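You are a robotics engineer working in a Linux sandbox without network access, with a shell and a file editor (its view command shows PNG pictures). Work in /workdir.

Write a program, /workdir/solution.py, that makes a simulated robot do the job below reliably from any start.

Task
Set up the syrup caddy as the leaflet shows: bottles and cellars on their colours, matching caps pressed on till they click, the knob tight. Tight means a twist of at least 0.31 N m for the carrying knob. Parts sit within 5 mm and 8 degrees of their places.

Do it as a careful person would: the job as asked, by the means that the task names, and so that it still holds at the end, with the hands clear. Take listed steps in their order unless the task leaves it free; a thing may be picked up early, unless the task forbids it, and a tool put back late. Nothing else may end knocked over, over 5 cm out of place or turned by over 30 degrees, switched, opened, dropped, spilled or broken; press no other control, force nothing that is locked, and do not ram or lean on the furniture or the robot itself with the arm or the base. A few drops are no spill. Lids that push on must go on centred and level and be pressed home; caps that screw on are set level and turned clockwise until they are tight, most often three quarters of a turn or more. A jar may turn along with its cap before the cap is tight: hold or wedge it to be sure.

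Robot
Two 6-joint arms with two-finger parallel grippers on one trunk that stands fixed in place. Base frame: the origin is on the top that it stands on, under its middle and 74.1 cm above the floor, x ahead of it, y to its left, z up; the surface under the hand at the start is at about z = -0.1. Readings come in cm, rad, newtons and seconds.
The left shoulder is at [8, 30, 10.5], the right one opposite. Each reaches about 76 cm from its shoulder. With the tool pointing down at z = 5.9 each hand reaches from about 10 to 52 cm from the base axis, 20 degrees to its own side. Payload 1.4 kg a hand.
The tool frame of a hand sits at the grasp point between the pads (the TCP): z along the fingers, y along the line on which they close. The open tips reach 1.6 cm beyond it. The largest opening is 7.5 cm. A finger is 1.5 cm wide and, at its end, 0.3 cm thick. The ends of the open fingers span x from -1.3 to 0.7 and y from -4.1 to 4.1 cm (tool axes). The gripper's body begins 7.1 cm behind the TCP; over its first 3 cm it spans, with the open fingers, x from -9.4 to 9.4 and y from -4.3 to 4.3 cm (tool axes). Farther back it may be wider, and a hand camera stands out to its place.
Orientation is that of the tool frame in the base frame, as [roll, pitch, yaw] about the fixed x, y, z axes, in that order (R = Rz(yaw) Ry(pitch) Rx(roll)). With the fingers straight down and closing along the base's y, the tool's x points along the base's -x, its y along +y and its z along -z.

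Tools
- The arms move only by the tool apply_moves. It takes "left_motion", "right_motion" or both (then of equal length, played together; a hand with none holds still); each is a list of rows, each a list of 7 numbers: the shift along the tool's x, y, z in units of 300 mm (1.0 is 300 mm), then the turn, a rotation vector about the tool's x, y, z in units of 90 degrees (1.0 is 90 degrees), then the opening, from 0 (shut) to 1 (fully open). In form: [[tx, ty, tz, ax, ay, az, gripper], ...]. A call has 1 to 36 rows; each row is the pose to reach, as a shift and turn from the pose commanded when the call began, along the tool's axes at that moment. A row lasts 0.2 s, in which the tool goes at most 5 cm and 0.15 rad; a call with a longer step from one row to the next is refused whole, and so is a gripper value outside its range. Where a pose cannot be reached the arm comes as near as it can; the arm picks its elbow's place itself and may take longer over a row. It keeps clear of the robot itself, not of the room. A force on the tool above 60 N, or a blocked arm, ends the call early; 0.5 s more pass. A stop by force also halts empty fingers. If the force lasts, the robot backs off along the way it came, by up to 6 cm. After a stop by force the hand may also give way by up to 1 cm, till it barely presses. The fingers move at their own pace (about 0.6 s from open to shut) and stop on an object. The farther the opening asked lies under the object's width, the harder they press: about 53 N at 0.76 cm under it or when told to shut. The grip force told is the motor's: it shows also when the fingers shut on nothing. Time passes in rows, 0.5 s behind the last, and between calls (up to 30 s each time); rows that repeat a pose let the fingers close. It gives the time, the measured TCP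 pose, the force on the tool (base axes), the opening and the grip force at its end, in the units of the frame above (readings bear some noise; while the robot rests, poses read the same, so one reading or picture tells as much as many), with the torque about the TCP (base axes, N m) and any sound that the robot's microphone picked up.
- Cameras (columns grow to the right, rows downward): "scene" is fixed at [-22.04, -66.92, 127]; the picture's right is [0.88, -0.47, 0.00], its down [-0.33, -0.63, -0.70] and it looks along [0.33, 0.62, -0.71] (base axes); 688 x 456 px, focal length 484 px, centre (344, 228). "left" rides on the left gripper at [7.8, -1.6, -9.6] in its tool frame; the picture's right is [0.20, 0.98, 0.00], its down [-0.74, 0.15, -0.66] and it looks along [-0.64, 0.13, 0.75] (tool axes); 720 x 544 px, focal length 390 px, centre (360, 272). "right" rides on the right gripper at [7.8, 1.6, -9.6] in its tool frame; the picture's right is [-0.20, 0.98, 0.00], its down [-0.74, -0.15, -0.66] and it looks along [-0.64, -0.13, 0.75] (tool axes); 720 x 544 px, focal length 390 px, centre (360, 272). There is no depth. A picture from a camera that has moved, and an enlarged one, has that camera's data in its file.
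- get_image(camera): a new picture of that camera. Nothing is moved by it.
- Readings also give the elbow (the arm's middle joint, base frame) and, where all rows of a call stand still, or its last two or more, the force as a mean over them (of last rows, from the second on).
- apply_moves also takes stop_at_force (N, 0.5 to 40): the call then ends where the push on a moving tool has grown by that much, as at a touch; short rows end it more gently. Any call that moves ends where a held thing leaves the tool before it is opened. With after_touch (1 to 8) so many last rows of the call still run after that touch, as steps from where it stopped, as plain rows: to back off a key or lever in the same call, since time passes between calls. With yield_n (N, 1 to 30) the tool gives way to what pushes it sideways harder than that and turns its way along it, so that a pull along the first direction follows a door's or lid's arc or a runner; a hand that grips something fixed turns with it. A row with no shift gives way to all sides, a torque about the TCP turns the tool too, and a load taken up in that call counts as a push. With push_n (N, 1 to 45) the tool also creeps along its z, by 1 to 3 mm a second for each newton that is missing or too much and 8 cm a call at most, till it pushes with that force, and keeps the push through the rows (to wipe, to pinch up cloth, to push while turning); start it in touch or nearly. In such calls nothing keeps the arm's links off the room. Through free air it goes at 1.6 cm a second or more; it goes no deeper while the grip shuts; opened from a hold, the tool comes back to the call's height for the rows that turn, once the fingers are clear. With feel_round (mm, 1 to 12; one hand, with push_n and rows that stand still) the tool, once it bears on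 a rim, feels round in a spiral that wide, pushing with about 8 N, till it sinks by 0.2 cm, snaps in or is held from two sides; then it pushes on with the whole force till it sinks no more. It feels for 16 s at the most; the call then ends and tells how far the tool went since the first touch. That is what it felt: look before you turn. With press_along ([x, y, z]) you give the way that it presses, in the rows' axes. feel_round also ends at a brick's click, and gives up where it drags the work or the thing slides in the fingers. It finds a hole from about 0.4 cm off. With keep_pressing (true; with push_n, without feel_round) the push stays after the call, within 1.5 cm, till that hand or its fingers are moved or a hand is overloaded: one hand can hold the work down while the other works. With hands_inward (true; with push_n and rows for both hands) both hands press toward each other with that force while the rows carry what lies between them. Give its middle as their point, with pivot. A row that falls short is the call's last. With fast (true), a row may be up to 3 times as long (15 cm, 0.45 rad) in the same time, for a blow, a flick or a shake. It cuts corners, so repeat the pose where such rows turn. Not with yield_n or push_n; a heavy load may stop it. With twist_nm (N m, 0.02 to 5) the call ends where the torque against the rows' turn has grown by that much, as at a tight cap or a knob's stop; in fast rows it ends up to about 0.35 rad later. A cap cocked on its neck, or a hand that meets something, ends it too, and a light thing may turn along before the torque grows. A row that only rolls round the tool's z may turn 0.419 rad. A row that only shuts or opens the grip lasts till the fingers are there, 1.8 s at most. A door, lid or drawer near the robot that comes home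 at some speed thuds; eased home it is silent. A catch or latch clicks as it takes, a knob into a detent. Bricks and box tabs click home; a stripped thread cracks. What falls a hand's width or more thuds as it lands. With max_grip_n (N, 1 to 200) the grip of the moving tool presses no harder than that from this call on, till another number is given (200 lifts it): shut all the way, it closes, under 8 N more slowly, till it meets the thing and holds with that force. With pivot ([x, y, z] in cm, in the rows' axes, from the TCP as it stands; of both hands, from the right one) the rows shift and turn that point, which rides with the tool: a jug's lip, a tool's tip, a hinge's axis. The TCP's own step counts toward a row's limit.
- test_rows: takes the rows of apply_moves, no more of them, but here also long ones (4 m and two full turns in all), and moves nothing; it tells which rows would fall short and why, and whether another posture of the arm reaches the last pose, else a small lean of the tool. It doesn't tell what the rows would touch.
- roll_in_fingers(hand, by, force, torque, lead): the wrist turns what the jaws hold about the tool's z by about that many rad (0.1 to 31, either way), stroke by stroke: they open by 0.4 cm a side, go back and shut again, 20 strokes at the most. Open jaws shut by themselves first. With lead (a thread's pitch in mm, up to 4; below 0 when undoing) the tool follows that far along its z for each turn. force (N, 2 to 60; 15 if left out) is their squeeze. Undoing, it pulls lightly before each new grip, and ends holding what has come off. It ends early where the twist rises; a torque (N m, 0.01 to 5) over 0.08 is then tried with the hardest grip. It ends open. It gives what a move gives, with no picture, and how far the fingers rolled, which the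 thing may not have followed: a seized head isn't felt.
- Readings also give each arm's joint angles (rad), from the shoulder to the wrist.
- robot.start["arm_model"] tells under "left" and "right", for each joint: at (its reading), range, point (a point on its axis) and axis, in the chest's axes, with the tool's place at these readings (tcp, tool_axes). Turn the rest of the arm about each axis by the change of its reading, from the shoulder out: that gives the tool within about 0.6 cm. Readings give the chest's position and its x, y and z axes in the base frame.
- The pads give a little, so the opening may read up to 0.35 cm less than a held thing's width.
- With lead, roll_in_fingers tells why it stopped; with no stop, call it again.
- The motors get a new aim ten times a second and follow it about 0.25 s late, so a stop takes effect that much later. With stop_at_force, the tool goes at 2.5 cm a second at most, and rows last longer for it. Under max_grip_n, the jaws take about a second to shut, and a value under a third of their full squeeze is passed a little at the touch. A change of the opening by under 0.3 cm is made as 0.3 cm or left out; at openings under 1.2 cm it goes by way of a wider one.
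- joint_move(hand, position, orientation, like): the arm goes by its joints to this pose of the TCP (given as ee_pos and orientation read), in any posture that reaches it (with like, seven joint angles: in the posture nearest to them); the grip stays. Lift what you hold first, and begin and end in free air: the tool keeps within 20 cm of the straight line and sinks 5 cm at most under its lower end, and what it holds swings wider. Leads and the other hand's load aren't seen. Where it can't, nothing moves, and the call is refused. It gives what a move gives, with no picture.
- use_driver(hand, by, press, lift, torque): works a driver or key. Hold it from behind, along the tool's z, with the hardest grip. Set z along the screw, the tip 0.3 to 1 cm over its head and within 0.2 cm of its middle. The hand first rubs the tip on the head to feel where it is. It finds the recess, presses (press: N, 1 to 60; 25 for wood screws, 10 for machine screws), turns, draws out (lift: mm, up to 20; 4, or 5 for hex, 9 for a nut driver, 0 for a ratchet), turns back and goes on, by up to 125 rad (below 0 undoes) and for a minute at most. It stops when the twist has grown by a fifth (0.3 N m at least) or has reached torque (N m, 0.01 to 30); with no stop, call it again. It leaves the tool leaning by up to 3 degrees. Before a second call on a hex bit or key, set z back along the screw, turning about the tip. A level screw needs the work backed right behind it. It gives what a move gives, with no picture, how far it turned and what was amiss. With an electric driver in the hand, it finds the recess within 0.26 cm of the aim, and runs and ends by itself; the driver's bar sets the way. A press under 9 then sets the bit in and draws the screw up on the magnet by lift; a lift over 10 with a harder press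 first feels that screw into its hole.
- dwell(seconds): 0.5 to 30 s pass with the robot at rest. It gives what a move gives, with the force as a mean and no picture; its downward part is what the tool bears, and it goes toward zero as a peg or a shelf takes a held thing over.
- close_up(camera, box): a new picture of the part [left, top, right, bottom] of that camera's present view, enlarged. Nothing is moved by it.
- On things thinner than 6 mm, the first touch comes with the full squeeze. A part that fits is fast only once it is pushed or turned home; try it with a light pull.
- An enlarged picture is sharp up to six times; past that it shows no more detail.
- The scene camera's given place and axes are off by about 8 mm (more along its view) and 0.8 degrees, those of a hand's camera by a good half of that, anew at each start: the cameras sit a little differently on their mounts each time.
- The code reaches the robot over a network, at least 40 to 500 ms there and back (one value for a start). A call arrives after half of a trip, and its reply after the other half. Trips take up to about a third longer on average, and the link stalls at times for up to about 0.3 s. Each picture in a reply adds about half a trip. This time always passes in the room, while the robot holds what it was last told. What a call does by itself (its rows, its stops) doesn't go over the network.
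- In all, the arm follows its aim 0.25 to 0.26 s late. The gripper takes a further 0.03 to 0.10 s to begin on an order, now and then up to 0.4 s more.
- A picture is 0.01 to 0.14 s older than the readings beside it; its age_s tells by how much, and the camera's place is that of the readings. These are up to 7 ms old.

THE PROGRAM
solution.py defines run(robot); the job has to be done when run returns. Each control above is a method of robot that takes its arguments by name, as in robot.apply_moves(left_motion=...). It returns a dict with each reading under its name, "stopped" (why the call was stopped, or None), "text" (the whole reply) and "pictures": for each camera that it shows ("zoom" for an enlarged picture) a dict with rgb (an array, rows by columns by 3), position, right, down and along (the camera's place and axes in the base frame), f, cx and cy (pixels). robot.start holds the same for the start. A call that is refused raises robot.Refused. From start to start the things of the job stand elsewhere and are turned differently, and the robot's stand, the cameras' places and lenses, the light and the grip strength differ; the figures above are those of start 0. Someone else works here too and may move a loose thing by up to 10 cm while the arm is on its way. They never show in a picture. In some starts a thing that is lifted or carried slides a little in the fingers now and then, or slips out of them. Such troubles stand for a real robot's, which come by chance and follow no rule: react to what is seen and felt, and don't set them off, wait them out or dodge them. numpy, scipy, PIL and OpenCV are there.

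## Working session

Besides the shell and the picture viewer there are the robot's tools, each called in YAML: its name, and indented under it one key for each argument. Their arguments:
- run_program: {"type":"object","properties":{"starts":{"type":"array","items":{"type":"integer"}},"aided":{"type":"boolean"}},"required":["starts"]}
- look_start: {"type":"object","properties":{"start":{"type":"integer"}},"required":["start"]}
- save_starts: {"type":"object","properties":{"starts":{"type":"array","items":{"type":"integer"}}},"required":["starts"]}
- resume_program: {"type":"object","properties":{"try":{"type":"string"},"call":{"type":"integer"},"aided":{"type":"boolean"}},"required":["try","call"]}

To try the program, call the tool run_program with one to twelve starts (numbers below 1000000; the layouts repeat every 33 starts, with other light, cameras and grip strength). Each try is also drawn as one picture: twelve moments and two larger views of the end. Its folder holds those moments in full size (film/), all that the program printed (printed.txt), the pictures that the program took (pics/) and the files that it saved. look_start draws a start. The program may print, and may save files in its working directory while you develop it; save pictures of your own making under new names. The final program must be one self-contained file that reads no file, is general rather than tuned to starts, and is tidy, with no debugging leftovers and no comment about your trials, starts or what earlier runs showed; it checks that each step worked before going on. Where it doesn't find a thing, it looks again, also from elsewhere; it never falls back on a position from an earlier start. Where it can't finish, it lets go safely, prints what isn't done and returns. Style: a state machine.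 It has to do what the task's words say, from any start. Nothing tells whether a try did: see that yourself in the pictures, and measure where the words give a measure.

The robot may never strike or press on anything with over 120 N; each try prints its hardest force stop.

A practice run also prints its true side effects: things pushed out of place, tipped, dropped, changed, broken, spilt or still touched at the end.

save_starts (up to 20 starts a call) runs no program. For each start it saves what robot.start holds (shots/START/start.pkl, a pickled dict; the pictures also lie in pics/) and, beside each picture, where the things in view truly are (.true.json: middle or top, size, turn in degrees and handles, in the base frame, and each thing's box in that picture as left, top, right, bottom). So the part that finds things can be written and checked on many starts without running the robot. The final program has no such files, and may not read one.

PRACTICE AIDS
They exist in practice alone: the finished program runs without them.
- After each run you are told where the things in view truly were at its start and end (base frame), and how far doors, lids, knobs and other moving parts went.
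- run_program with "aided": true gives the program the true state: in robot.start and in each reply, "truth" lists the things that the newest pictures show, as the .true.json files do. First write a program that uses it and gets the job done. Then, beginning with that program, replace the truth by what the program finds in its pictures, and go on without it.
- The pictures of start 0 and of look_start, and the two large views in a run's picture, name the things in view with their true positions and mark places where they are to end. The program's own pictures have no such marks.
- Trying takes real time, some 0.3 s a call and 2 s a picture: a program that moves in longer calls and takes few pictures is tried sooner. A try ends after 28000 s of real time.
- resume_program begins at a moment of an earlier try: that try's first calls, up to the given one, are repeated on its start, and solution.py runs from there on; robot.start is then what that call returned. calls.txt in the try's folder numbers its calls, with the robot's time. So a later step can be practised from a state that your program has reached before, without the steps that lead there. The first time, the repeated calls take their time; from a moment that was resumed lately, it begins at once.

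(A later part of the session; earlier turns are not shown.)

```bash
cd /workdir/dev; cat p5_arm.py; cat p3_calib.py
```

```text
from p4_scene import *  # DEV


# ---------------------------------------------------------------- the arms

class Trouble(Exception):
    """A step did not work; the job looks at the table again and goes on from what it finds."""


class Moved(Trouble):
    """Something is no longer where it was seen."""


class Arm:
    """Moves one arm by its joint angles, and knows what it holds."""

    ROW_UNITS = np.r_[[30.0] * 3, [np.pi / 2] * 3]
    STIFFNESS = np.array([80.0, 80.0, 80.0, 10.0, 10.0, 10.0])  # N m per rad
    FREE_LAG = 0.055                                            # in free air no joint trails its aim by more
    MOST_LAG = 0.37                                             # a joint that trails its aim by more is blocked
    SIDESTEP = np.array([0.6, 0, 0, 0, 0.8, 0.8]) * DEG         # takes up the friction of the level joints

    def __init__(self, robot, hand, model):
        self.robot, self.hand, self.model, self.chain = robot, hand, model, model.chain
        self.reply = robot.start
        self.aim, self.astray = self.joints(), True     # the joint angles commanded; whether they are only a guess
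        self.opening = FULL_OPENING
        self.load, self.load_pose = None, None          # the thing in the fingers, and its pose in the tool frame
        self.news = ""                                  # all that the robot has told since the last part was taken

    def joints(self):
        return self.chain.solve(read_pose(self.reply, self.hand))

    def lag(self):
        return self.aim - self.joints()

    def tool(self):
        return self.model.tool(self.joints(), self.lag())

    def width(self):
        return self.reply[self.hand + "_gripper_width"]

    def force(self): return np.array(self.reply[self.hand + "_force"])  # DEV
    def twist(self):
        """The torque (N m) with which a clockwise turn about the vertical is resisted."""
        return self.reply[self.hand + "_ft_torque"][2]

    def clicked(self):
        return "snap" in self.news or "click" in self.news

    def dropped(self):
        return "left the tool" in self.news

    def shoot(self):
        picture = self.robot.get_image(camera=self.hand)["pictures"][self.hand]
        keep(self, picture)  # DEV
        return Shot(picture, self.model, self.aim, self.width())

    def play(self, path, **options):
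        """Command these joint angles, a row each; gives the reason if the robot ended the motion early."""
        path = self.chain.within(path, 0.003)
        while len(path):
            moves = to_vector(inverse(self.chain.forward(self.aim)) @ self.chain.forward(path[:36]))
            count = np.argmax(np.r_[np.linalg.norm(moves[:, 3:], axis=1) > 2.7, True])
            rows = np.c_[moves[:count] / self.ROW_UNITS, np.full(count, self.opening / FULL_OPENING)]
            self.reply = self.robot.apply_moves(**{self.hand + "_motion": rows.tolist()}, **options)
            heard(self)  # DEV
            self.news += self.reply["text"]
            if self.reply["stopped"] or "out of reach" in self.reply["text"]:
                self.aim, self.astray = self.joints(), True
                return self.reply["stopped"] or "the %s arm fell short" % self.hand
            self.aim, path = path[count - 1], path[count:]
        return None

    def rows(self, nodes, pace):
        """Rows from the present aim through the nodes, at most pace cm a row, easing in and out."""
        nodes = np.vstack([self.aim, nodes])
        at = np.linspace(0, len(nodes) - 1, 8 * len(nodes) - 7)
        dense = np.array([np.interp(at, np.arange(len(nodes)), joint) for joint in nodes.T]).T
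        poses = self.chain.forward(dense)
        moves = to_vector(inverse(poses[:-1]) @ poses[1:])
        length = np.maximum(np.linalg.norm(moves[:, :3], axis=1), 30 * np.linalg.norm(moves[:, 3:], axis=1)) + 1e-6
        gone = np.cumsum(length) - length / 2
        pace = np.minimum(np.repeat(np.broadcast_to(pace, len(nodes) - 1), 8), 4.0)
        rows = np.r_[0, np.cumsum(length / np.minimum(pace, np.sqrt(0.1 + 2 * np.minimum(gone, length.sum() - gone))))]
        ticks = np.linspace(0, rows[-1], int(rows[-1]) + 2)[1:]
        return np.array([np.interp(ticks, rows, joint) for joint in dense.T]).T

    def move(self, nodes, pace):
        stop = self.play(self.rows(nodes, pace))
        if stop:
            raise Trouble(stop)

    def line(self, T, start, end):
        """The joint angles along a vertical line, from so far above T to so far above it."""
        return self.model.joints_for(shift(z=np.linspace(start, end, int(abs(end - start)) + 2)) @ T)

    def pressing(self, path, force):
        """The aims at which the soft joints follow the path while the pads press down with this force.

        Near the arm's foot they press a little outwards too, which keeps the aim clear of it."""
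        nudged = np.asarray(path)[:, None] + np.vstack([np.zeros(6), 1e-4 * np.eye(6)])
        x, y, z = np.moveaxis(apply(self.chain.forward(nudged), PAD) - self.chain.foot, -1, 0)
        metres = (np.hypot(x, y) * np.interp(np.hypot(x, y)[:, :1], (11, 19), (0.2, 0)) - z) / 100
        return path + force * (metres[:, 1:] - metres[:, :1]) / 1e-4 / self.STIFFNESS

    def restate_aim(self):
        """After a stop the robot's aim is not known exactly: give it anew, in free air."""
        q = self.chain.within(self.joints(), 0.03)
        T = self.chain.forward(q)
        self.reply = self.robot.joint_move(hand=self.hand, position=T[:3, 3].tolist(),
                                           orientation=Rotation.from_matrix(T[:3, :3]).as_euler("xyz").tolist(),
                                           like=self.reply[self.hand + "_joint angles"])
        heard(self)  # DEV
        self.aim, self.astray = q, False

    def miss(self, T, point):
        return apply(self.tool(), point) - apply(T, point)

    def settle(self, T, point, tolerance, tries=5):
        """Come down to T, always the same way, till the point on the tool is where it should be on the level."""
        path, lag = self.line(T, 0.7, 0), np.zeros(6)
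        for k in range(tries):
            miss = self.miss(T, point)
            trace("   settle", miss, self.lag() / DEG)  # DEV
            if np.hypot(*miss[:2]) < tolerance and abs(miss[2]) < 0.2:
                break
            if k and np.linalg.norm(miss) > 1.2:
                raise Trouble("something is in the %s hand's way" % self.hand)
            lag += (np.clip(self.lag(), -0.1, 0.1) - lag) / max(k, 1)
            self.move(np.vstack([path[0] + self.SIDESTEP, path[-1]]) + lag, (0.7, 0.3))

    def open(self, opening):
        self.opening, self.load = min(opening, FULL_OPENING), None
        if self.play([self.aim]):
            self.restate_aim()

    def grip(self, width, force):
        self.opening = max(width - 1.0, 0.0)
        self.play([self.aim] * 3, max_grip_n=force)
from p2_vision import *  # DEV


# ------------------------------------------------------------- calibration

class ArmModel:
    """Where an arm's tool and camera truly are for given motor readings; z = 0 is the table top."""

    # Joint offsets, camera mount, stand, sag per N m and play: what to expect, and how surely.
    USUAL = np.r_[np.zeros(14), 0.6, np.r_[0, -0.8, 0, 0.05, 0.11, 0.22, 1.1, -0.08, 0, 0, 0, -0.04, -0.03] * DEG]
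    DOUBT = np.r_[np.r_[0.5, 0.5, 0.8, 3.0, 1.5, 3.0] * DEG, [0.6] * 3, [0.45 * DEG] * 3,
                  0.15, 0.15, 0.6, [0.45 * DEG] * 3, np.r_[0.03, 0.05, 0.12, 0.35, [0.03] * 6] * DEG]
    MOST_OFFSET = 8 * DEG

    def __init__(self, start, hand):
        self.chain = Chain(start, hand)
        self.mount = inverse(read_pose(start, hand)) @ camera_pose(start["pictures"][hand])
        self.home = self.chain.solve(read_pose(start, hand))
        self.errors = self.USUAL.copy()

    def load(self, q):
        """The torques (N m) that the arm's own weight puts on its joints."""
        frames = self.chain.frames(q)
        at = [frame[..., :3, 3] for frame in frames]
        centres = [(at[k] + at[k + 1]) / 2 for k in range(3)] + [at[3], apply(frames[4], (-3.6, 0, -9))]
        torque = np.zeros(np.shape(q))
        for k, axis in enumerate((1, 1, 1, 0)):
            for mass, centre in zip((1.5, 1.0, 0.47, 0.4, 0.6)[k:], centres[k:]):
                torque[..., k + 1] += (np.cross(centre - at[k], -0.0981 * mass * UP) * frames[k][..., :3, axis]).sum(-1)
        return torque

    def bend(self, q, lag, errors):
        """How far the joints' own errors, their sag and their play take them from their readings."""
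        sag = np.zeros(errors.shape[:-1] + (6,))
        sag[..., 1:5] = errors[..., 18:22]
        return errors[..., :6] + sag * self.load(q) + errors[..., 22:28] * np.tanh(lag / 0.002)

    def true_joints(self, q, lag, errors):
        """The joints with their bends, and with the limited offset that makes the tool's place read true at home."""
        read, bent = (self.chain.forward(self.home + off)[..., :3, 3] for off in (0, self.bend(self.home, 0.0, errors)))
        offset = self.chain.rates(self.chain.within(q, 0.0), read - bent)
        offset /= np.maximum(np.abs(offset).max(-1, keepdims=True) / self.MOST_OFFSET, 1)
        return q + self.bend(q, lag, errors) + offset

    def base(self, errors):
        """Carries the arm's frames into the table's."""
        home = shift(*self.chain.forward(self.home)[:3, 3])
        return home @ from_vector(errors[..., 12:18]) @ inverse(home)

    def frames(self, q, lag=0.0):
        base = self.base(self.errors)
        return [base @ frame for frame in self.chain.frames(self.true_joints(q, lag, self.errors))]

    def tool(self, q, lag=0.0):
        return self.frames(q, lag)[-1]

    def eye(self):
        """The camera in the tool frame."""
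        return self.mount @ from_vector(self.errors[6:12])

    def joints_for(self, T):
        """The readings at which the tool is truly at T."""
        q = true = self.chain.solve(inverse(self.base(self.errors)) @ T)
        for _ in range(6):
            q = q + true - self.true_joints(q, 0.0, self.errors)
        return q

    def read_and_true(self, q):
        return np.array([q, self.chain.solve(shift(z=-self.errors[14]) @ self.tool(q))])

    def room(self, q):
        """How far both the readings and the true joints are from their limits."""
        return self.chain.room(self.read_and_true(q)).min(0)

    def cameras(self, q, lag):
        """The camera's poses at these readings, and how they move with each of the errors."""
        errors = self.errors + np.vstack([np.zeros(28), 1e-5 * np.eye(28)])
        tools = self.base(errors) @ self.chain.forward(self.true_joints(q[:, None], lag[:, None], errors))
        poses = tools @ self.mount @ from_vector(errors[:, 6:12])
        return poses[:, 0], small_vector(inverse(poses[:, :1]) @ poses[:, 1:]).swapaxes(1, 2) / 1e-5


class Landmark:
    """The place of a thing for as long as it rests, on the table or on another landmark that carries it along."""

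    def __init__(self, pose, covariance, carrier=None):
        self.covariance, self.carrier = covariance, carrier
        self.place = self.expected = inverse(carrier.pose) @ pose if carrier else pose

    @property
    def pose(self):
        return self.carrier.pose @ self.place if self.carrier else self.place


class Shot:
    """A hand camera's picture, with the arm's readings and the landmarks found in it."""

    def __init__(self, picture, model, aim, opening):
        self.view, self.model, self.opening = View(picture), model, round(opening, 1)
        self.q = model.chain.solve(camera_pose(picture) @ inverse(model.mount))
        self.lag = aim - self.q
        self.sightings = {}
        self.slip = np.eye(4)   # how the camera stood off the calibration in this one picture

    def camera(self):
        return self.model.tool(self.q, self.lag) @ self.model.eye()

    def own_hand(self):
        return hand_shape(self.opening), inverse(self.model.eye()), 0.2

    def correction(self):
        """Takes true poses near this view to those that the calibration will report there."""
        return self.camera() @ inverse(self.camera() @ self.slip)


class Calibration:
    """Adjusts both arms' errors and the landmarks to all that the hand cameras have seen."""

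    VIEW_NOISE = spread(0.04, 0.08)
    SHAPE_NOISE = spread(0.015, 0.1)

    def __init__(self, start):
        self.models = {hand: ArmModel(start, hand) for hand in HANDS}
        self.shots = []
        self.adjust(robust=False)

    def soften(self, fit):
        """A fit's evidence, less the part that flaws of the shape could account for."""
        slope = fit.rows[:, :6]
        return np.linalg.solve(np.linalg.cholesky(np.eye(6) + slope @ self.SHAPE_NOISE @ slope.T), fit.rows)

    def add(self, shot, fits):
        """fits maps landmarks to their fits in the shot."""
        if fits and not shot.sightings:
            self.shots.append(shot)
        shot.sightings.update({mark: [inverse(fit.pose), self.soften(fit), 1.0] for mark, fit in fits.items()})
        for k in range(3 if fits else 0):
            self.adjust(robust=k > 1)

    def doubt(self, shot, mark):
        """The covariance of a landmark's pose as this shot should show it."""
        cameras, motions = shot.model.cameras(shot.q[None], shot.lag[None])
        by_camera = -adjoint(inverse(mark.pose) @ cameras[0])
        slope = np.zeros((6, len(self.covariance)))
        slope[:, self.columns[shot.model]] = by_camera @ motions[0]
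        rest, carry = by_camera @ self.VIEW_NOISE @ by_camera.T, np.eye(6)
        while mark and mark not in self.columns:
            rest = rest + carry @ mark.covariance @ carry.T
            mark, carry = mark.carrier, carry @ adjoint(inverse(mark.place))
        if mark:
            slope[:, self.columns[mark]] = carry
        return slope @ self.covariance @ slope.T + rest

    def surprise(self, fit, pose, covariance):
        """How unlikely (chi squared) a fit is for a thing that was expected at the pose."""
        rows = self.soften(fit)
        off = rows[:, :6] @ to_vector(inverse(fit.pose) @ pose) + rows[:, 6]
        return off @ np.linalg.solve(np.eye(6) + rows[:, :6] @ covariance @ rows[:, :6].T, off)

    def on_carrier(self, mark):
        """The columns that bear on a landmark's place on what carries it, and how they do."""
        if not mark.carrier:
            return self.columns[mark], np.eye(6)
        return np.r_[self.columns[mark], self.columns[mark.carrier]], np.c_[np.eye(6), -adjoint(inverse(mark.place))]

    def adjust(self, robust):
        sighted = [mark for shot in self.shots for mark in shot.sightings]
        marks = list(dict.fromkeys(sighted + [mark.carrier for mark in sighted if mark.carrier]))
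        self.columns = {model: np.arange(28) + 28 * k for k, model in enumerate(self.models.values())}
        self.columns.update({mark: np.arange(6) + 56 + 6 * k for k, mark in enumerate(marks)})
        size = 56 + 6 * len(marks)
        normal, gradient, slips = np.zeros((size, size)), np.zeros(size), []
        for mark in marks:
            cols, slope = self.on_carrier(mark)
            sureness = slope.T @ np.linalg.inv(mark.covariance)
            normal[np.ix_(cols, cols)] += sureness @ slope
            gradient[cols] += sureness @ to_vector(inverse(mark.expected) @ mark.place)
        for model in self.models.values():
            own, shots = self.columns[model], [shot for shot in self.shots if shot.model is model]
            normal[own, own] = model.DOUBT ** -2
            gradient[own] = (model.errors - model.USUAL) / model.DOUBT ** 2
            if not shots:
                continue
            cameras, motions = model.cameras(np.array([s.q for s in shots]), np.array([s.lag for s in shots]))
            for shot, camera, motion in zip(shots, cameras, motions):
                by_camera, by_marks, miss = self.linearise(camera, shot.sightings, robust)
                system = np.c_[by_camera @ motion, by_marks, miss]
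                weighted = np.linalg.solve(np.eye(len(miss)) + by_camera @ self.VIEW_NOISE @ by_camera.T, system)
                cols = np.concatenate([own] + [self.columns[mark] for mark in shot.sightings])
                normal[np.ix_(cols, cols)] += system[:, :-1].T @ weighted[:, :-1]
                gradient[cols] += system[:, :-1].T @ weighted[:, -1]
                slips.append((shot, cols, -self.VIEW_NOISE @ by_camera.T @ weighted))
        self.covariance = np.linalg.inv(normal)
        change = -self.covariance @ gradient
        for model in self.models.values():
            model.errors = model.errors + change[self.columns[model]]
        for mark in marks:
            cols, slope = self.on_carrier(mark)
            mark.place = mark.place @ from_vector(slope @ change[cols])
        for shot, cols, slip in slips:
            shot.slip = from_vector(slip @ np.r_[change[cols], 1])

    def linearise(self, camera, sightings, robust):
        count = 6 * len(sightings)
        by_camera, by_marks, miss = np.zeros((count, 6)), np.zeros((count, count)), np.zeros(count)
        unturn = inverse(camera)
        for k, (mark, sighting) in enumerate(sightings.items()):
            unfit, rows, _ = sighting
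            pose = unturn @ mark.pose
            off = rows[:, :6] @ small_vector(unfit @ pose) + rows[:, 6]
            slope = -rows[:, :6] @ adjoint(inverse(pose))
            if robust:
                misfit = off @ np.linalg.solve(np.eye(6) + slope @ self.VIEW_NOISE @ slope.T, off)
                sighting[2] = (1 + misfit / 15) ** -0.5
            part = slice(6 * k, 6 * k + 6)
            by_camera[part], by_marks[part, part], miss[part] = (sighting[2] * x for x in (slope, rows[:, :6], off))
        return by_camera, by_marks, miss
```

```bash
cd /workdir/dev; cat p0_geom.py; cat p1_shapes.py
```

```text
"""Sets up the syrup caddy in the leaflet's order: spacers, guide plate, cellars, knob, bottles, caps and sign.

The hand cameras fit the parts' known shapes to their pictures. All fits feed one calibration, which gives both the
places of the parts and how far the arms truly are from their readings. The state machine (Job) then takes each part,
lines it up with its seat by sight, feels it in, fastens it and checks it. After a setback it looks at the table again
and goes on from what it finds.
"""
import collections
import functools
import itertools

import cv2
import numpy as np
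from scipy import ndimage
from scipy.spatial import ConvexHull
from scipy.spatial.transform import Rotation

# Lengths are in cm, angles in rad; poses are 4 x 4 matrices.
DEG = np.pi / 180
UP = np.array([0.0, 0.0, 1.0])
HANDS = ("left", "right")
JOINT_LEVERS = np.array([35, 35, 35, 25, 25, 25])    # about how far the hand goes per rad of each joint


# ---------------------------------------------------------------- geometry

def unit(v):
    v = np.asarray(v, float)
    return v / np.maximum(np.linalg.norm(v, axis=-1, keepdims=True), 1e-12)


def wrap(angle, period=2 * np.pi):
    return (angle + period / 2) % period - period / 2


def shift(x=0.0, y=0.0, z=0.0):
    """A pure translation; the arguments may be arrays."""
    xyz = np.stack(np.broadcast_arrays(x, y, z), -1)
    T = np.broadcast_to(np.eye(4), xyz.shape[:-1] + (4, 4)).copy()
    T[..., :3, 3] = xyz
    return T


def turn(axis, angle):
    """A pure rotation about the x (0), y (1) or z (2) axis; the angle may be an array."""
    c, s = np.cos(angle), np.sin(angle)
    T = np.broadcast_to(np.eye(4), np.shape(c) + (4, 4)).copy()
    i, j = (axis + 1) % 3, (axis + 2) % 3
    T[..., i, i], T[..., j, j], T[..., i, j], T[..., j, i] = c, c, -s, s
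    return T


def from_vector(v):
    """The poses with translation v[:3] and rotation vector v[3:]."""
    v = np.array(v, float)
    T = shift(v[..., 0], v[..., 1], v[..., 2])
    T[..., :3, :3] = Rotation.from_rotvec(v[..., 3:6]).as_matrix()
    return T


def to_vector(T):
    return np.concatenate([T[..., :3, 3], Rotation.from_matrix(T[..., :3, :3]).as_rotvec()], -1)


def small_vector(T):
    """A quicker to_vector for poses that turn only a little."""
    return np.concatenate([T[..., :3, 3], (T[..., (2, 0, 1), (1, 2, 0)] - T[..., (1, 2, 0), (2, 0, 1)]) / 2], -1)


def inverse(T):
    out = np.array(T)
    out[..., :3, :3] = np.swapaxes(T[..., :3, :3], -1, -2)
    out[..., :3, 3] = -np.einsum("...ij,...j->...i", out[..., :3, :3], T[..., :3, 3])
    return out


def apply(T, points):
    points = np.asarray(points, float)
    if points.ndim == 1:
        return T[..., :3, :3] @ points + T[..., :3, 3]
    return points @ np.swapaxes(T[..., :3, :3], -1, -2) + T[..., None, :3, 3]


def adjoint(T):
    """Carries a small motion (shift, turn) from the frame T into its parent frame."""
    (x, y, z), out = T[:3, 3], np.zeros((6, 6))
    out[:3, :3] = out[3:, 3:] = T[:3, :3]
    out[:3, 3:] = np.array([[0, -z, y], [z, 0, -x], [-y, x, 0]]) @ T[:3, :3]
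    return out


def spread(shifts, turns_in_degrees):
    """The covariance of a pose that is uncertain by so much along and about its axes."""
    return np.diag(np.r_[np.broadcast_to(shifts, 3), np.broadcast_to(turns_in_degrees, 3) * DEG] ** 2)


def level_spread(T, shifts, turns_in_degrees):
    """The same for a pose that is uncertain by so much along and about the table's axes."""
    carry = adjoint(inverse(T) @ shift(*T[:3, 3]))
    return carry @ spread(shifts, turns_in_degrees) @ carry.T


def lean_of(T):
    return np.arccos(np.clip(T[2, 2], -1, 1))


def yaw_of(T):
    return np.arctan2(T[1, 0], T[0, 0])


def upright(T, z):
    """The pose stood upright at this height."""
    return shift(T[0, 3], T[1, 3], z) @ turn(2, yaw_of(T))


def from_stretch(points, a, b):
    """The distances of points from the stretch between a and b."""
    along = np.subtract(b, a)
    share = np.clip(((points - a) * along).sum(-1) / np.maximum((along * along).sum(-1), 1e-9), 0, 1)
    return np.linalg.norm(points - a - share[..., None] * along, axis=-1)


def hand_turn(yaw, tilt):
    """Fingers down, swung forward by tilt towards the heading yaw; they close level."""
    return turn(2, yaw) @ turn(1, np.pi - np.asarray(tilt))


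def read_pose(reply, hand):
    T = shift(*reply[hand + "_ee_pos"])
    T[:3, :3] = Rotation.from_euler("xyz", reply[hand + "_orientation"]).as_matrix()
    return T


# -------------------------------------------------------------- kinematics

def joint_distance(a, b):
    return np.linalg.norm((a - b) * JOINT_LEVERS, axis=-1)


class Chain:
    """One arm: base yaw, shoulder, elbow, wrist pitch, wrist yaw and roll."""

    def __init__(self, start, hand):
        model = start["arm_model"][hand]
        at, point = np.array(model["at"]), np.array(model["point"]) + start["chest position"]
        axes = np.array(model["tool_axes"])
        tcp = np.array(model["tcp"]) + start["chest position"]
        self.foot = np.r_[point[0, :2], 0.0]
        self.shoulder = np.array([np.linalg.norm(point[1, :2] - point[0, :2]), 0.0, point[1, 2]])
        self.upper = np.linalg.norm(point[3] - point[1])
        self.fore = np.linalg.norm(point[4] - point[3])
        self.bend = np.arccos(unit(point[3] - point[1]) @ unit(point[4] - point[3])) - at[3]
        self.wrist = (point[5] - point[4]) @ axes[2]
        self.tool = np.array([(tcp - point[6]) @ axes[0], 0.0, (tcp - point[5]) @ axes[2]])
        span = np.array(model["range"])
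        self.high = np.array([2.4, span[1, 1], span[3, 1], span[4, 1], np.ptp(span[5]) / 2, span[6, 1]])
        self.low = np.array([-2.4, span[1, 0], 0.2 - self.bend, span[4, 0], -self.high[4], span[6, 0]])

    def frames(self, q):
        """The frames at the shoulder, elbow, wrist pitch, wrist centre and tool."""
        q = np.moveaxis(np.asarray(q, float), -1, 0)
        shoulder = shift(*self.foot) @ turn(2, q[0]) @ shift(*self.shoulder) @ turn(1, q[1])
        elbow = shoulder @ shift(z=self.upper) @ turn(1, q[2] + self.bend)
        pitch = elbow @ shift(z=self.fore) @ turn(1, q[3] - self.bend)
        centre = pitch @ shift(z=self.wrist) @ turn(0, q[4])
        return shoulder, elbow, pitch, centre, centre @ turn(2, q[5]) @ shift(*self.tool)

    def forward(self, q):
        return self.frames(q)[-1]

    def solve(self, T):
        """The joints for tool poses; out of reach gives an elbow angle below its limit."""
        centre = apply(T, -self.tool) - self.foot
        yaw = np.arctan2(centre[..., 1], centre[..., 0])
        R = (turn(2, -yaw) @ T)[..., :3, :3]
        pitch = np.arctan2(R[..., 0, 2], R[..., 2, 2]) % (2 * np.pi)
        side = -np.arcsin(np.clip(R[..., 1, 2], -1, 1))
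        roll = np.arctan2(R[..., 1, 0], R[..., 1, 1])
        x = np.hypot(centre[..., 0], centre[..., 1]) - self.shoulder[0] - self.wrist * np.sin(pitch)
        z = centre[..., 2] - self.shoulder[2] - self.wrist * np.cos(pitch)
        cosine = (x * x + z * z - self.upper ** 2 - self.fore ** 2) / (2 * self.upper * self.fore)
        fold = np.arccos(np.clip(cosine, -1, 1))
        lift = np.arctan2(x, z) - np.arctan2(self.fore * np.sin(fold), self.upper + self.fore * np.cos(fold))
        elbow = fold - self.bend - np.maximum(cosine - 1, 0)
        return np.stack([yaw, lift, elbow, pitch - lift - fold + self.bend, side, roll], -1)

    def rates(self, q, velocity):
        """How fast the joints turn while the tool shifts at this velocity."""
        T = self.forward(q)
        return wrap(self.solve(shift(*1e-3 * velocity.T) @ T) - self.solve(T)) / 1e-3

    def within(self, q, margin):
        return np.clip(q, self.low + margin, self.high - margin)

    def room(self, q):
        """How far the joints are from their nearest limit."""
        return np.minimum(q - self.low, self.high - q).min(-1)
from p0_geom import *  # DEV


# ------------------------------------------------------------------ shapes

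# How the colour changes across an edge, from outside a painted face to inside it.
TINT = {None: (0, 0, 0), "red": (0.9, -0.7, -0.3), "green": (-1.0, 0.8, 0.2), "blue": (-0.7, -0.3, 1.0),
        "yellow": (0.55, 0.45, -1.0), "black": (-0.58, -0.58, -0.58), "white": (0.58, 0.58, 0.58)}
# Hue, its tolerance and the least saturation of the paints.
PAINT = {"red": (358, 17, 0.4), "yellow": (48, 13, 0.5), "green": (143, 35, 0.22), "blue": (222, 20, 0.3)}

# The caddy's frame is at the foot of its post, on top of its base; its slot lies towards +y.
BASE_HEIGHT = 1.2
POST_TOP, POST_SHOULDER = 13.3, 11.8
SLOT_Y, SLOT_TOP = 7.7, 1.35
SPOTS = {"green": (6.0, 3.1), "blue": (-6.0, 3.1), "red": (6.0, -3.1), "yellow": (-6.0, -3.1),
         "black": (0.0, 4.0), "white": (0.0, -4.0)}
SHORT_SPACER, LONG_SPACER, PLATE_HUB, PLATE_THICKNESS, BOTTLE_HEIGHT = 2.6, 6.1, 3.2, 0.4, 9.6
KNOB_SEAT, CAP_SEAT = SHORT_SPACER + PLATE_HUB + LONG_SPACER, 8.4
THREAD_PITCH, TIGHT = 0.125, 0.31    # cm per turn of the knob; N m
WORD_GAPS = [(x, 0.2, z + up) for x, z in ((0.4, 3.75), (1.62, 2.1)) for up in (-0.25, -0.1, 0.1, 0.25)]   # on the sign
TRAY_FLOOR, TRAY_RIBS, TRAY_RIMS = 0.4, 1.3, (1.1, 1.6)


def circle(n):
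    angle = (np.arange(n) + 0.5) * 2 * np.pi / n
    return np.stack([np.cos(angle), np.sin(angle), np.zeros(n)], 1)


class Solid:
    """A convex body; round holes along z let the sight through."""

    def __init__(self, corners, holes=()):
        self.corners, self.holes = np.array(corners, float), holes
        self.hull = ConvexHull(self.corners)
        self.planes = np.unique(self.hull.equations.round(4), axis=0)

    @classmethod
    def box(cls, xs, ys, zs, holes=()):
        return cls(list(itertools.product(xs, ys, zs)), holes)

    @classmethod
    def lathe(cls, *profile):
        return cls(np.vstack([circle(12) * r * 1.02 + UP * z for r, z in profile]))

    def distance(self, points):
        return (self.planes[:, :3] @ points.reshape(-1, 3).T + self.planes[:, 3:]).max(0).reshape(points.shape[:-1])

    def hides(self, eye, points, grow):
        """Whether the body, grown by so much, lies between the eye and each point."""
        start = points @ self.planes[:, :3].T + self.planes[:, 3] - grow
        rate = (eye - points) @ self.planes[:, :3].T
        cross = -start / np.where(np.abs(rate) < 1e-9, 1e-9, rate)
        enter = np.where(rate < -1e-9, cross, 0.0).max(1)
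        leave = np.where(rate >= -1e-9, cross, 1.0).min(1)
        hidden = enter < leave
        for x, y, radius in self.holes:
            ends = [points + t[:, None] * (eye - points) for t in (enter, np.maximum(enter, leave))]
            hidden &= np.maximum(*[np.hypot(p[:, 0] - x, p[:, 1] - y) for p in ends]) > radius - grow
        return hidden

    def skin(self, spacing):
        """The corners, and points about so far apart over the surface."""
        points = []
        for a, b, c in self.corners[self.hull.simplices]:
            n = int(2 * max(np.linalg.norm(side) for side in (b - a, c - a, c - b)) / spacing) + 1
            points += [a + (b - a) * i / n + (c - a) * j / n for i in range(n + 1) for j in range(n + 1 - i)]
        points = np.array(points)
        cells = np.round(points / spacing)
        order = np.argsort(np.linalg.norm(points / spacing - cells, axis=1))
        return np.vstack([self.corners, points[order][np.unique(cells[order], axis=0, return_index=True)[1]]])


class Shape:
    """What a thing looks like (its edges and painted faces) and the room it takes."""

    def __init__(self, *solids, symmetry=0.0, crisp=1.0, leans=(90,)):
        self.solids = solids
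        self.symmetry = symmetry    # the turn after which it looks the same again; 0 if it is round
        self.crisp = crisp          # the share of its edges that shows at best
        self.leans = leans          # by how many degrees it leans when it has toppled
        self.corners = np.vstack([solid.corners for solid in solids])
        self.low, self.high = self.corners.min(0), self.corners.max(0)
        self.middle = (self.low + self.high) / 2
        self.reach = np.linalg.norm(self.corners - self.middle, axis=1).max()
        self.edges, self.flanks, self.faces, self.clues = [], [], np.zeros((0, 9)), []

    def add_edge(self, points, along, outward, tint, facing):
        """An edge; facing 1 or -1 keeps only its near or its far part."""
        size = np.ones((len(points), 1))
        self.edges.append(np.hstack([points, along * size, outward * size, TINT[tint] * size, facing * size]))
        return self

    def ring(self, r, z, tint=None, at=(0, 0), outward=(1, 0), facing=0, n=36, clue=False):
        radial = circle(n)
        if clue:
            self.clue(None, r, z, at)
        return self.add_edge(np.r_[at, z] + r * radial, np.cross(UP, radial),
                             outward[0] * radial + outward[1] * UP, tint, facing)

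    def line(self, a, b, outward, tint=None, facing=0, n=8):
        steps, along = (np.arange(n)[:, None] + 1.0) / (n + 1), np.subtract(b, a)
        return self.add_edge(a + steps * along, unit(along), unit(outward), tint, facing)

    def frame(self, half_x, half_y, z, tint=None, y=0.0, n=(8, 8)):
        for s in (-1, 1):
            self.line((-half_x, y + s * half_y, z), (half_x, y + s * half_y, z), (0, s, 0), tint, n=n[0])
            self.line((s * half_x, y - half_y, z), (s * half_x, y + half_y, z), (s, 0, 0), tint, n=n[1])
        return self

    def flank(self, r0, z0, r1, z1, tint=None, n=6):
        """The two outlines of a cone or cylinder."""
        steps = (np.arange(n) + 0.5) / n
        self.flanks.append((r0 + steps * (r1 - r0), z0 + steps * (z1 - z0), (r1 - r0) / (z1 - z0), tint))
        return self

    def add_face(self, points, normals, paint, glare=0.2):
        """Points of a painted face; glare may take this share of its saturation."""
        (hue, tolerance, least), size = PAINT[paint], np.ones((len(points), 1))
        looks = (hue, tolerance + 4, least * (1 - glare))
        self.faces = np.vstack([self.faces, np.hstack([points, normals * size, looks * size])])
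        return self

    def face(self, paint, r, z, side=False):
        return self.add_face(r * circle(16) + z * UP, circle(16) if side else UP, paint)

    def clue(self, paint, r, z, at=(0, 0)):
        """What to search the table for: a level ring or, with a paint, the near side of a band."""
        self.clues.append(((paint, r, z), np.r_[at, 0.0]))
        return self

    def outline(self, eye):
        """Points on the edges as seen from the eye, with their direction, outward normal and tint."""
        rows = np.vstack(self.edges)
        level = np.cross(rows[:, 3:6], UP)
        level *= np.where((level * rows[:, 6:9]).sum(1) < -1e-6, -1, 1)[:, None]
        rows = [rows[rows[:, 12] * ((eye - rows[:, :3]) * level).sum(1) >= 0, :12]]
        away, bearing = np.hypot(eye[0], eye[1]), np.arctan2(eye[1], eye[0])
        for r, z, slope, tint in self.flanks:
            cosine = (r[0] + slope * (eye[2] - z[0])) / max(away, 1e-6)
            for side in (-1, 1) if abs(cosine) < 0.9 else ():
                radial = turn(2, bearing + side * np.arccos(cosine))[:3, 0]
                rest = np.r_[unit(slope * radial + UP), unit(radial - slope * UP), TINT[tint]]
                rows.append(np.hstack([np.outer(r, radial) + np.outer(z, UP), np.tile(rest, (len(r), 1))]))
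        return np.vstack(rows)

    def hides(self, eye, points, grow):
        rays, to_middle = unit(points - eye), self.middle - eye
        close = to_middle @ to_middle - (rays @ to_middle) ** 2 < (self.reach + 0.5) ** 2
        hidden = np.zeros(len(points), bool)
        if close.any():
            hidden[close] = np.any([solid.hides(eye, points[close], grow) for solid in self.solids], 0)
        return hidden

    def distance(self, points):
        return np.min([solid.distance(points) for solid in self.solids], 0)

    @functools.lru_cache(maxsize=None)
    def skin(self, spacing):
        points = np.vstack([solid.skin(spacing) for solid in self.solids])
        return points[self.distance(points) > -0.05]


def carried(pose, rows, directions):
    """Rows that begin with a point and so many directions, in the pose's parent frame."""
    turned = [rows[:, 3 * k:3 * k + 3] @ pose[:3, :3].T for k in range(1, directions + 1)]
    return np.hstack([apply(pose, rows[:, :3]), *turned, rows[:, 3 * directions + 3:]])


class Group(Shape):
    """Several shapes that move as one; the members are (shape, pose in the group) pairs."""

    def __init__(self, members):
        super().__init__(Solid(np.vstack([apply(pose, shape.corners) for shape, pose in members])),
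                         symmetry=2 * np.pi, crisp=0.8)
        self.members = members
        self.faces = np.vstack([carried(pose, shape.faces, 1) for shape, pose in members])
        self.clues = [((paint, r, round(z + pose[2, 3], 1)), apply(pose, at))
                      for shape, pose in members for (paint, r, z), at in shape.clues]

    def outline(self, eye):
        parts = [carried(pose, shape.outline(apply(inverse(pose), eye)), 2) for shape, pose in self.members]
        rows, own = np.vstack(parts), np.repeat(np.eye(len(parts), dtype=bool), [len(part) for part in parts], 1)
        return rows[~(self.shades(eye, rows[:, :3], 0.12) & ~own).any(0)]

    def shades(self, eye, points, grow):
        """Whether each member hides each point."""
        return np.array([shape.hides(apply(inverse(pose), eye), apply(inverse(pose), points), grow)
                         for shape, pose in self.members])

    def hides(self, eye, points, grow):
        return self.shades(eye, points, grow).any(0)


def caddy_shape():
    shape = Shape(Solid.box((-9.5, 9.5), (-6.7, 6.7), (-BASE_HEIGHT, 0)),
                  Solid.box((-0.6, 0.6), (-0.6, 0.6), (0, POST_SHOULDER)),
                  Solid.lathe((0.39, POST_SHOULDER), (0.39, POST_TOP)),
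                  Solid.box((-3.4, 3.4), (SLOT_Y - 0.54, SLOT_Y + 0.54), (-BASE_HEIGHT, SLOT_TOP)),
                  symmetry=2 * np.pi)
    for colour, at in SPOTS.items():
        shape.ring(2.183 if colour in PAINT else 1.44, 0, colour, at, n=40 if colour in PAINT else 24)
        if colour in PAINT:
            shape.add_face(np.r_[at, 0] + 1.5 * circle(16), UP, colour, glare=0.5).clue(colour, 0, 0, at)
    for x, y in itertools.product((-0.58, 0.58), repeat=2):
        shape.line((x, y, 5), (x, y, POST_SHOULDER), (x, y, 0), n=6)
    shape.frame(3.12, 0.28, SLOT_TOP, "black", SLOT_Y, (16, 4)).frame(3.39, 0.535, SLOT_TOP, None, SLOT_Y, (16, 5))
    return shape.flank(0.38, POST_SHOULDER + 0.1, 0.38, POST_TOP - 0.2, n=3)


def spacer_shape(height):
    shape = Shape(Solid.lathe((1.29, 0), (1.29, height - 0.05)))
    shape.ring(1.265, height, "white", clue=True).ring(0.91, height - 0.09, "black", clue=True)
    return shape.flank(1.3, 0.1, 1.3, height - 0.1, n=int(2 * height) + 1).ring(1.3, 0.03, facing=1)


def plate_shape():
    holes = [(*at, 2.43 if colour in PAINT else 1.63) for colour, at in SPOTS.items()]
    shape = Shape(Solid.box((-9.2, 9.2), (-6.3, 6.3), (0, PLATE_THICKNESS), holes),
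                  Solid.lathe((1.3, PLATE_THICKNESS), (1.3, PLATE_HUB)), symmetry=np.pi, leans=())
    for x, y, r in holes:
        shape.ring(r, PLATE_THICKNESS, at=(x, y), n=32 if r > 2 else 24, clue=True)
    shape.frame(9.2, 6.3, PLATE_THICKNESS, n=(20, 14))
    return shape.frame(0.62, 0.62, PLATE_HUB, "black", n=(4, 4)).ring(1.3, PLATE_HUB, n=16)


def cellar_shape():
    shape = Shape(Solid.lathe((1.5, 0), (1.5, 5.55)), Solid.lathe((1.35, 5.55), (1.35, 6.76), (0.8, 7.37)), crisp=0.8)
    shape.ring(0.8, 7.37, n=24, clue=True).ring(1.35, 6.76, clue=True).ring(1.35, 5.55, facing=1)
    shape.ring(1.5, 5.55, clue=True).flank(1.35, 5.6, 1.35, 6.7, n=3)
    return shape.flank(1.5, 0.2, 1.5, 5.4, n=12).ring(1.5, 0.03, facing=1, n=24)


def knob_shape():
    shape = Shape(Solid.lathe((1.3, 0), (1.3, 1.87)), Solid.lathe((1.8, 1.87), (1.8, 3.38), (1.3, 3.88)),
                  leans=(90, 180))
    shape.ring(1.3, 3.88, clue=True).ring(1.8, 3.38, facing=1).ring(1.8, 3.38, "red", facing=-1, clue=True)
    shape.ring(1.8, 1.87, facing=1).ring(1.3, 0, "red").ring(0.42, 0, "black").add_face(0.9 * circle(16), -UP, "red")
    shape.flank(1.8, 1.87, 1.8, 3.38, "red").flank(1.3, 0, 1.3, 1.8, "red").flank(1.8, 3.38, 1.3, 3.88, "red", n=2)
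    return shape.face("red", 1.57, 3.66).face("red", 1.85, 2.6, side=True).clue("red", 0, 3.0)


def bottle_shape(colour):
    shape = Shape(Solid.lathe((2.3, 0), (2.3, 6.8), (1.45, 8.1)), Solid.lathe((1.45, 8.1), (1.45, 9.55)), crisp=0.9)
    shape.ring(2.34, 6.61, colour, outward=(0.01, 1), facing=1, n=56)
    shape.ring(2.34, 3.5, colour, outward=(0.01, -1), facing=1, n=56).flank(2.34, 3.5, 2.34, 6.6, colour, n=4)
    shape.ring(1.455, 9.57, clue=True, n=24).ring(1.15, 9.57, n=16).flank(1.455, 8.2, 1.455, 9.3, n=3)
    for z in (3.85, 6.25):
        shape.face(colour, 2.36, z, side=True).clue(colour, 2.34, z)
    return shape


def cap_shape(colour):
    shape = Shape(Solid.lathe((1.9, 0), (1.9, 1.56), (0.57, 1.96)), Solid.lathe((0.57, 1.96), (0.3, 3.28)),
                  leans=(90, 133))
    shape.ring(1.9, 1.56, facing=1, n=48).ring(1.9, 1.56, colour, facing=-1, n=48, clue=True)
    shape.ring(1.9, 0, colour, n=48).ring(0.3, 3.28, n=12).ring(1.53, 0, "black")
    shape.add_face(1.7 * circle(16), -UP, colour)
    shape.flank(1.925, 0.1, 1.925, 1.5, colour, n=4).flank(0.57, 1.96, 0.3, 3.28, n=4)
    return shape.face(colour, 1.4, 1.75).face(colour, 1.96, 0.8, side=True).clue(colour, 0, 1.3)


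def sign_shape():
    shape = Shape(Solid.box((-3, 3), (-0.2, 0.2), (0, 7.5)), symmetry=np.pi)
    for s in (-1, 1):
        y = 0.2 * s
        shape.line((-3, y, 7.5), (3, y, 7.5), (0, s, 0), "white", n=14)
        shape.line((2.98 * s, -0.2, 7.5), (2.98 * s, 0.2, 7.5), (s, 0, 0), n=3)
        shape.line((2.98 * s, -0.2, 0), (2.98 * s, 0.2, 0), (s, 0, 0), facing=1, n=3)
        shape.line((-3, y, 6.5), (3, y, 6.5), (0, 0.01 * s, 1), "white", facing=1, n=14)
        for x in (-2.98, 2.98):
            shape.line((x, y, 1.2), (x, y, 6.4), (x, 0, 0), n=11)
        shape.add_face(np.linspace((-2.5, 1.1 * y, 7), (2.5, 1.1 * y, 7), 8), (0, s, 0), "red")
    for x in np.linspace(-2.6, 2.6, 7):
        shape.clue("white", 0.01, 7.5, (x, 0))
    return shape


# A finger's sections in the tool frame: z, its front and back along x, and its thickness.
FINGER = ((1.6, 0.5, -0.75, 0.27), (-1.35, 0.72, -3.2, 0.75), (-4.2, 0.85, -6.2, 2.1), (-5.2, 0.9, -9.5, 2.6),
          (-7.0, 0.95, -9.5, 2.6))
FULL_OPENING = 7.5
PAD = np.array([-0.25, 0.0, 0.8])   # the point between the pads where things are held


@functools.lru_cache(maxsize=None)
def hand_shape(opening):
    """The gripper's body and its fingers."""
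    solids = [Solid.box((-9.4, 0.6), (-4.3, 4.3), (-8.9, -6.4)), Solid.box((-9.2, -7.0), (-1.4, 1.4), (-10.7, -8.9))]
    for side, sections in itertools.product((-1, 1), zip(FINGER, FINGER[1:])):
        solids.append(Solid([(x, side * (opening / 2 + y), z) for z, front, back, thick in sections
                             for x in (front, back) for y in (0, thick)]))
    return Shape(*solids)
```

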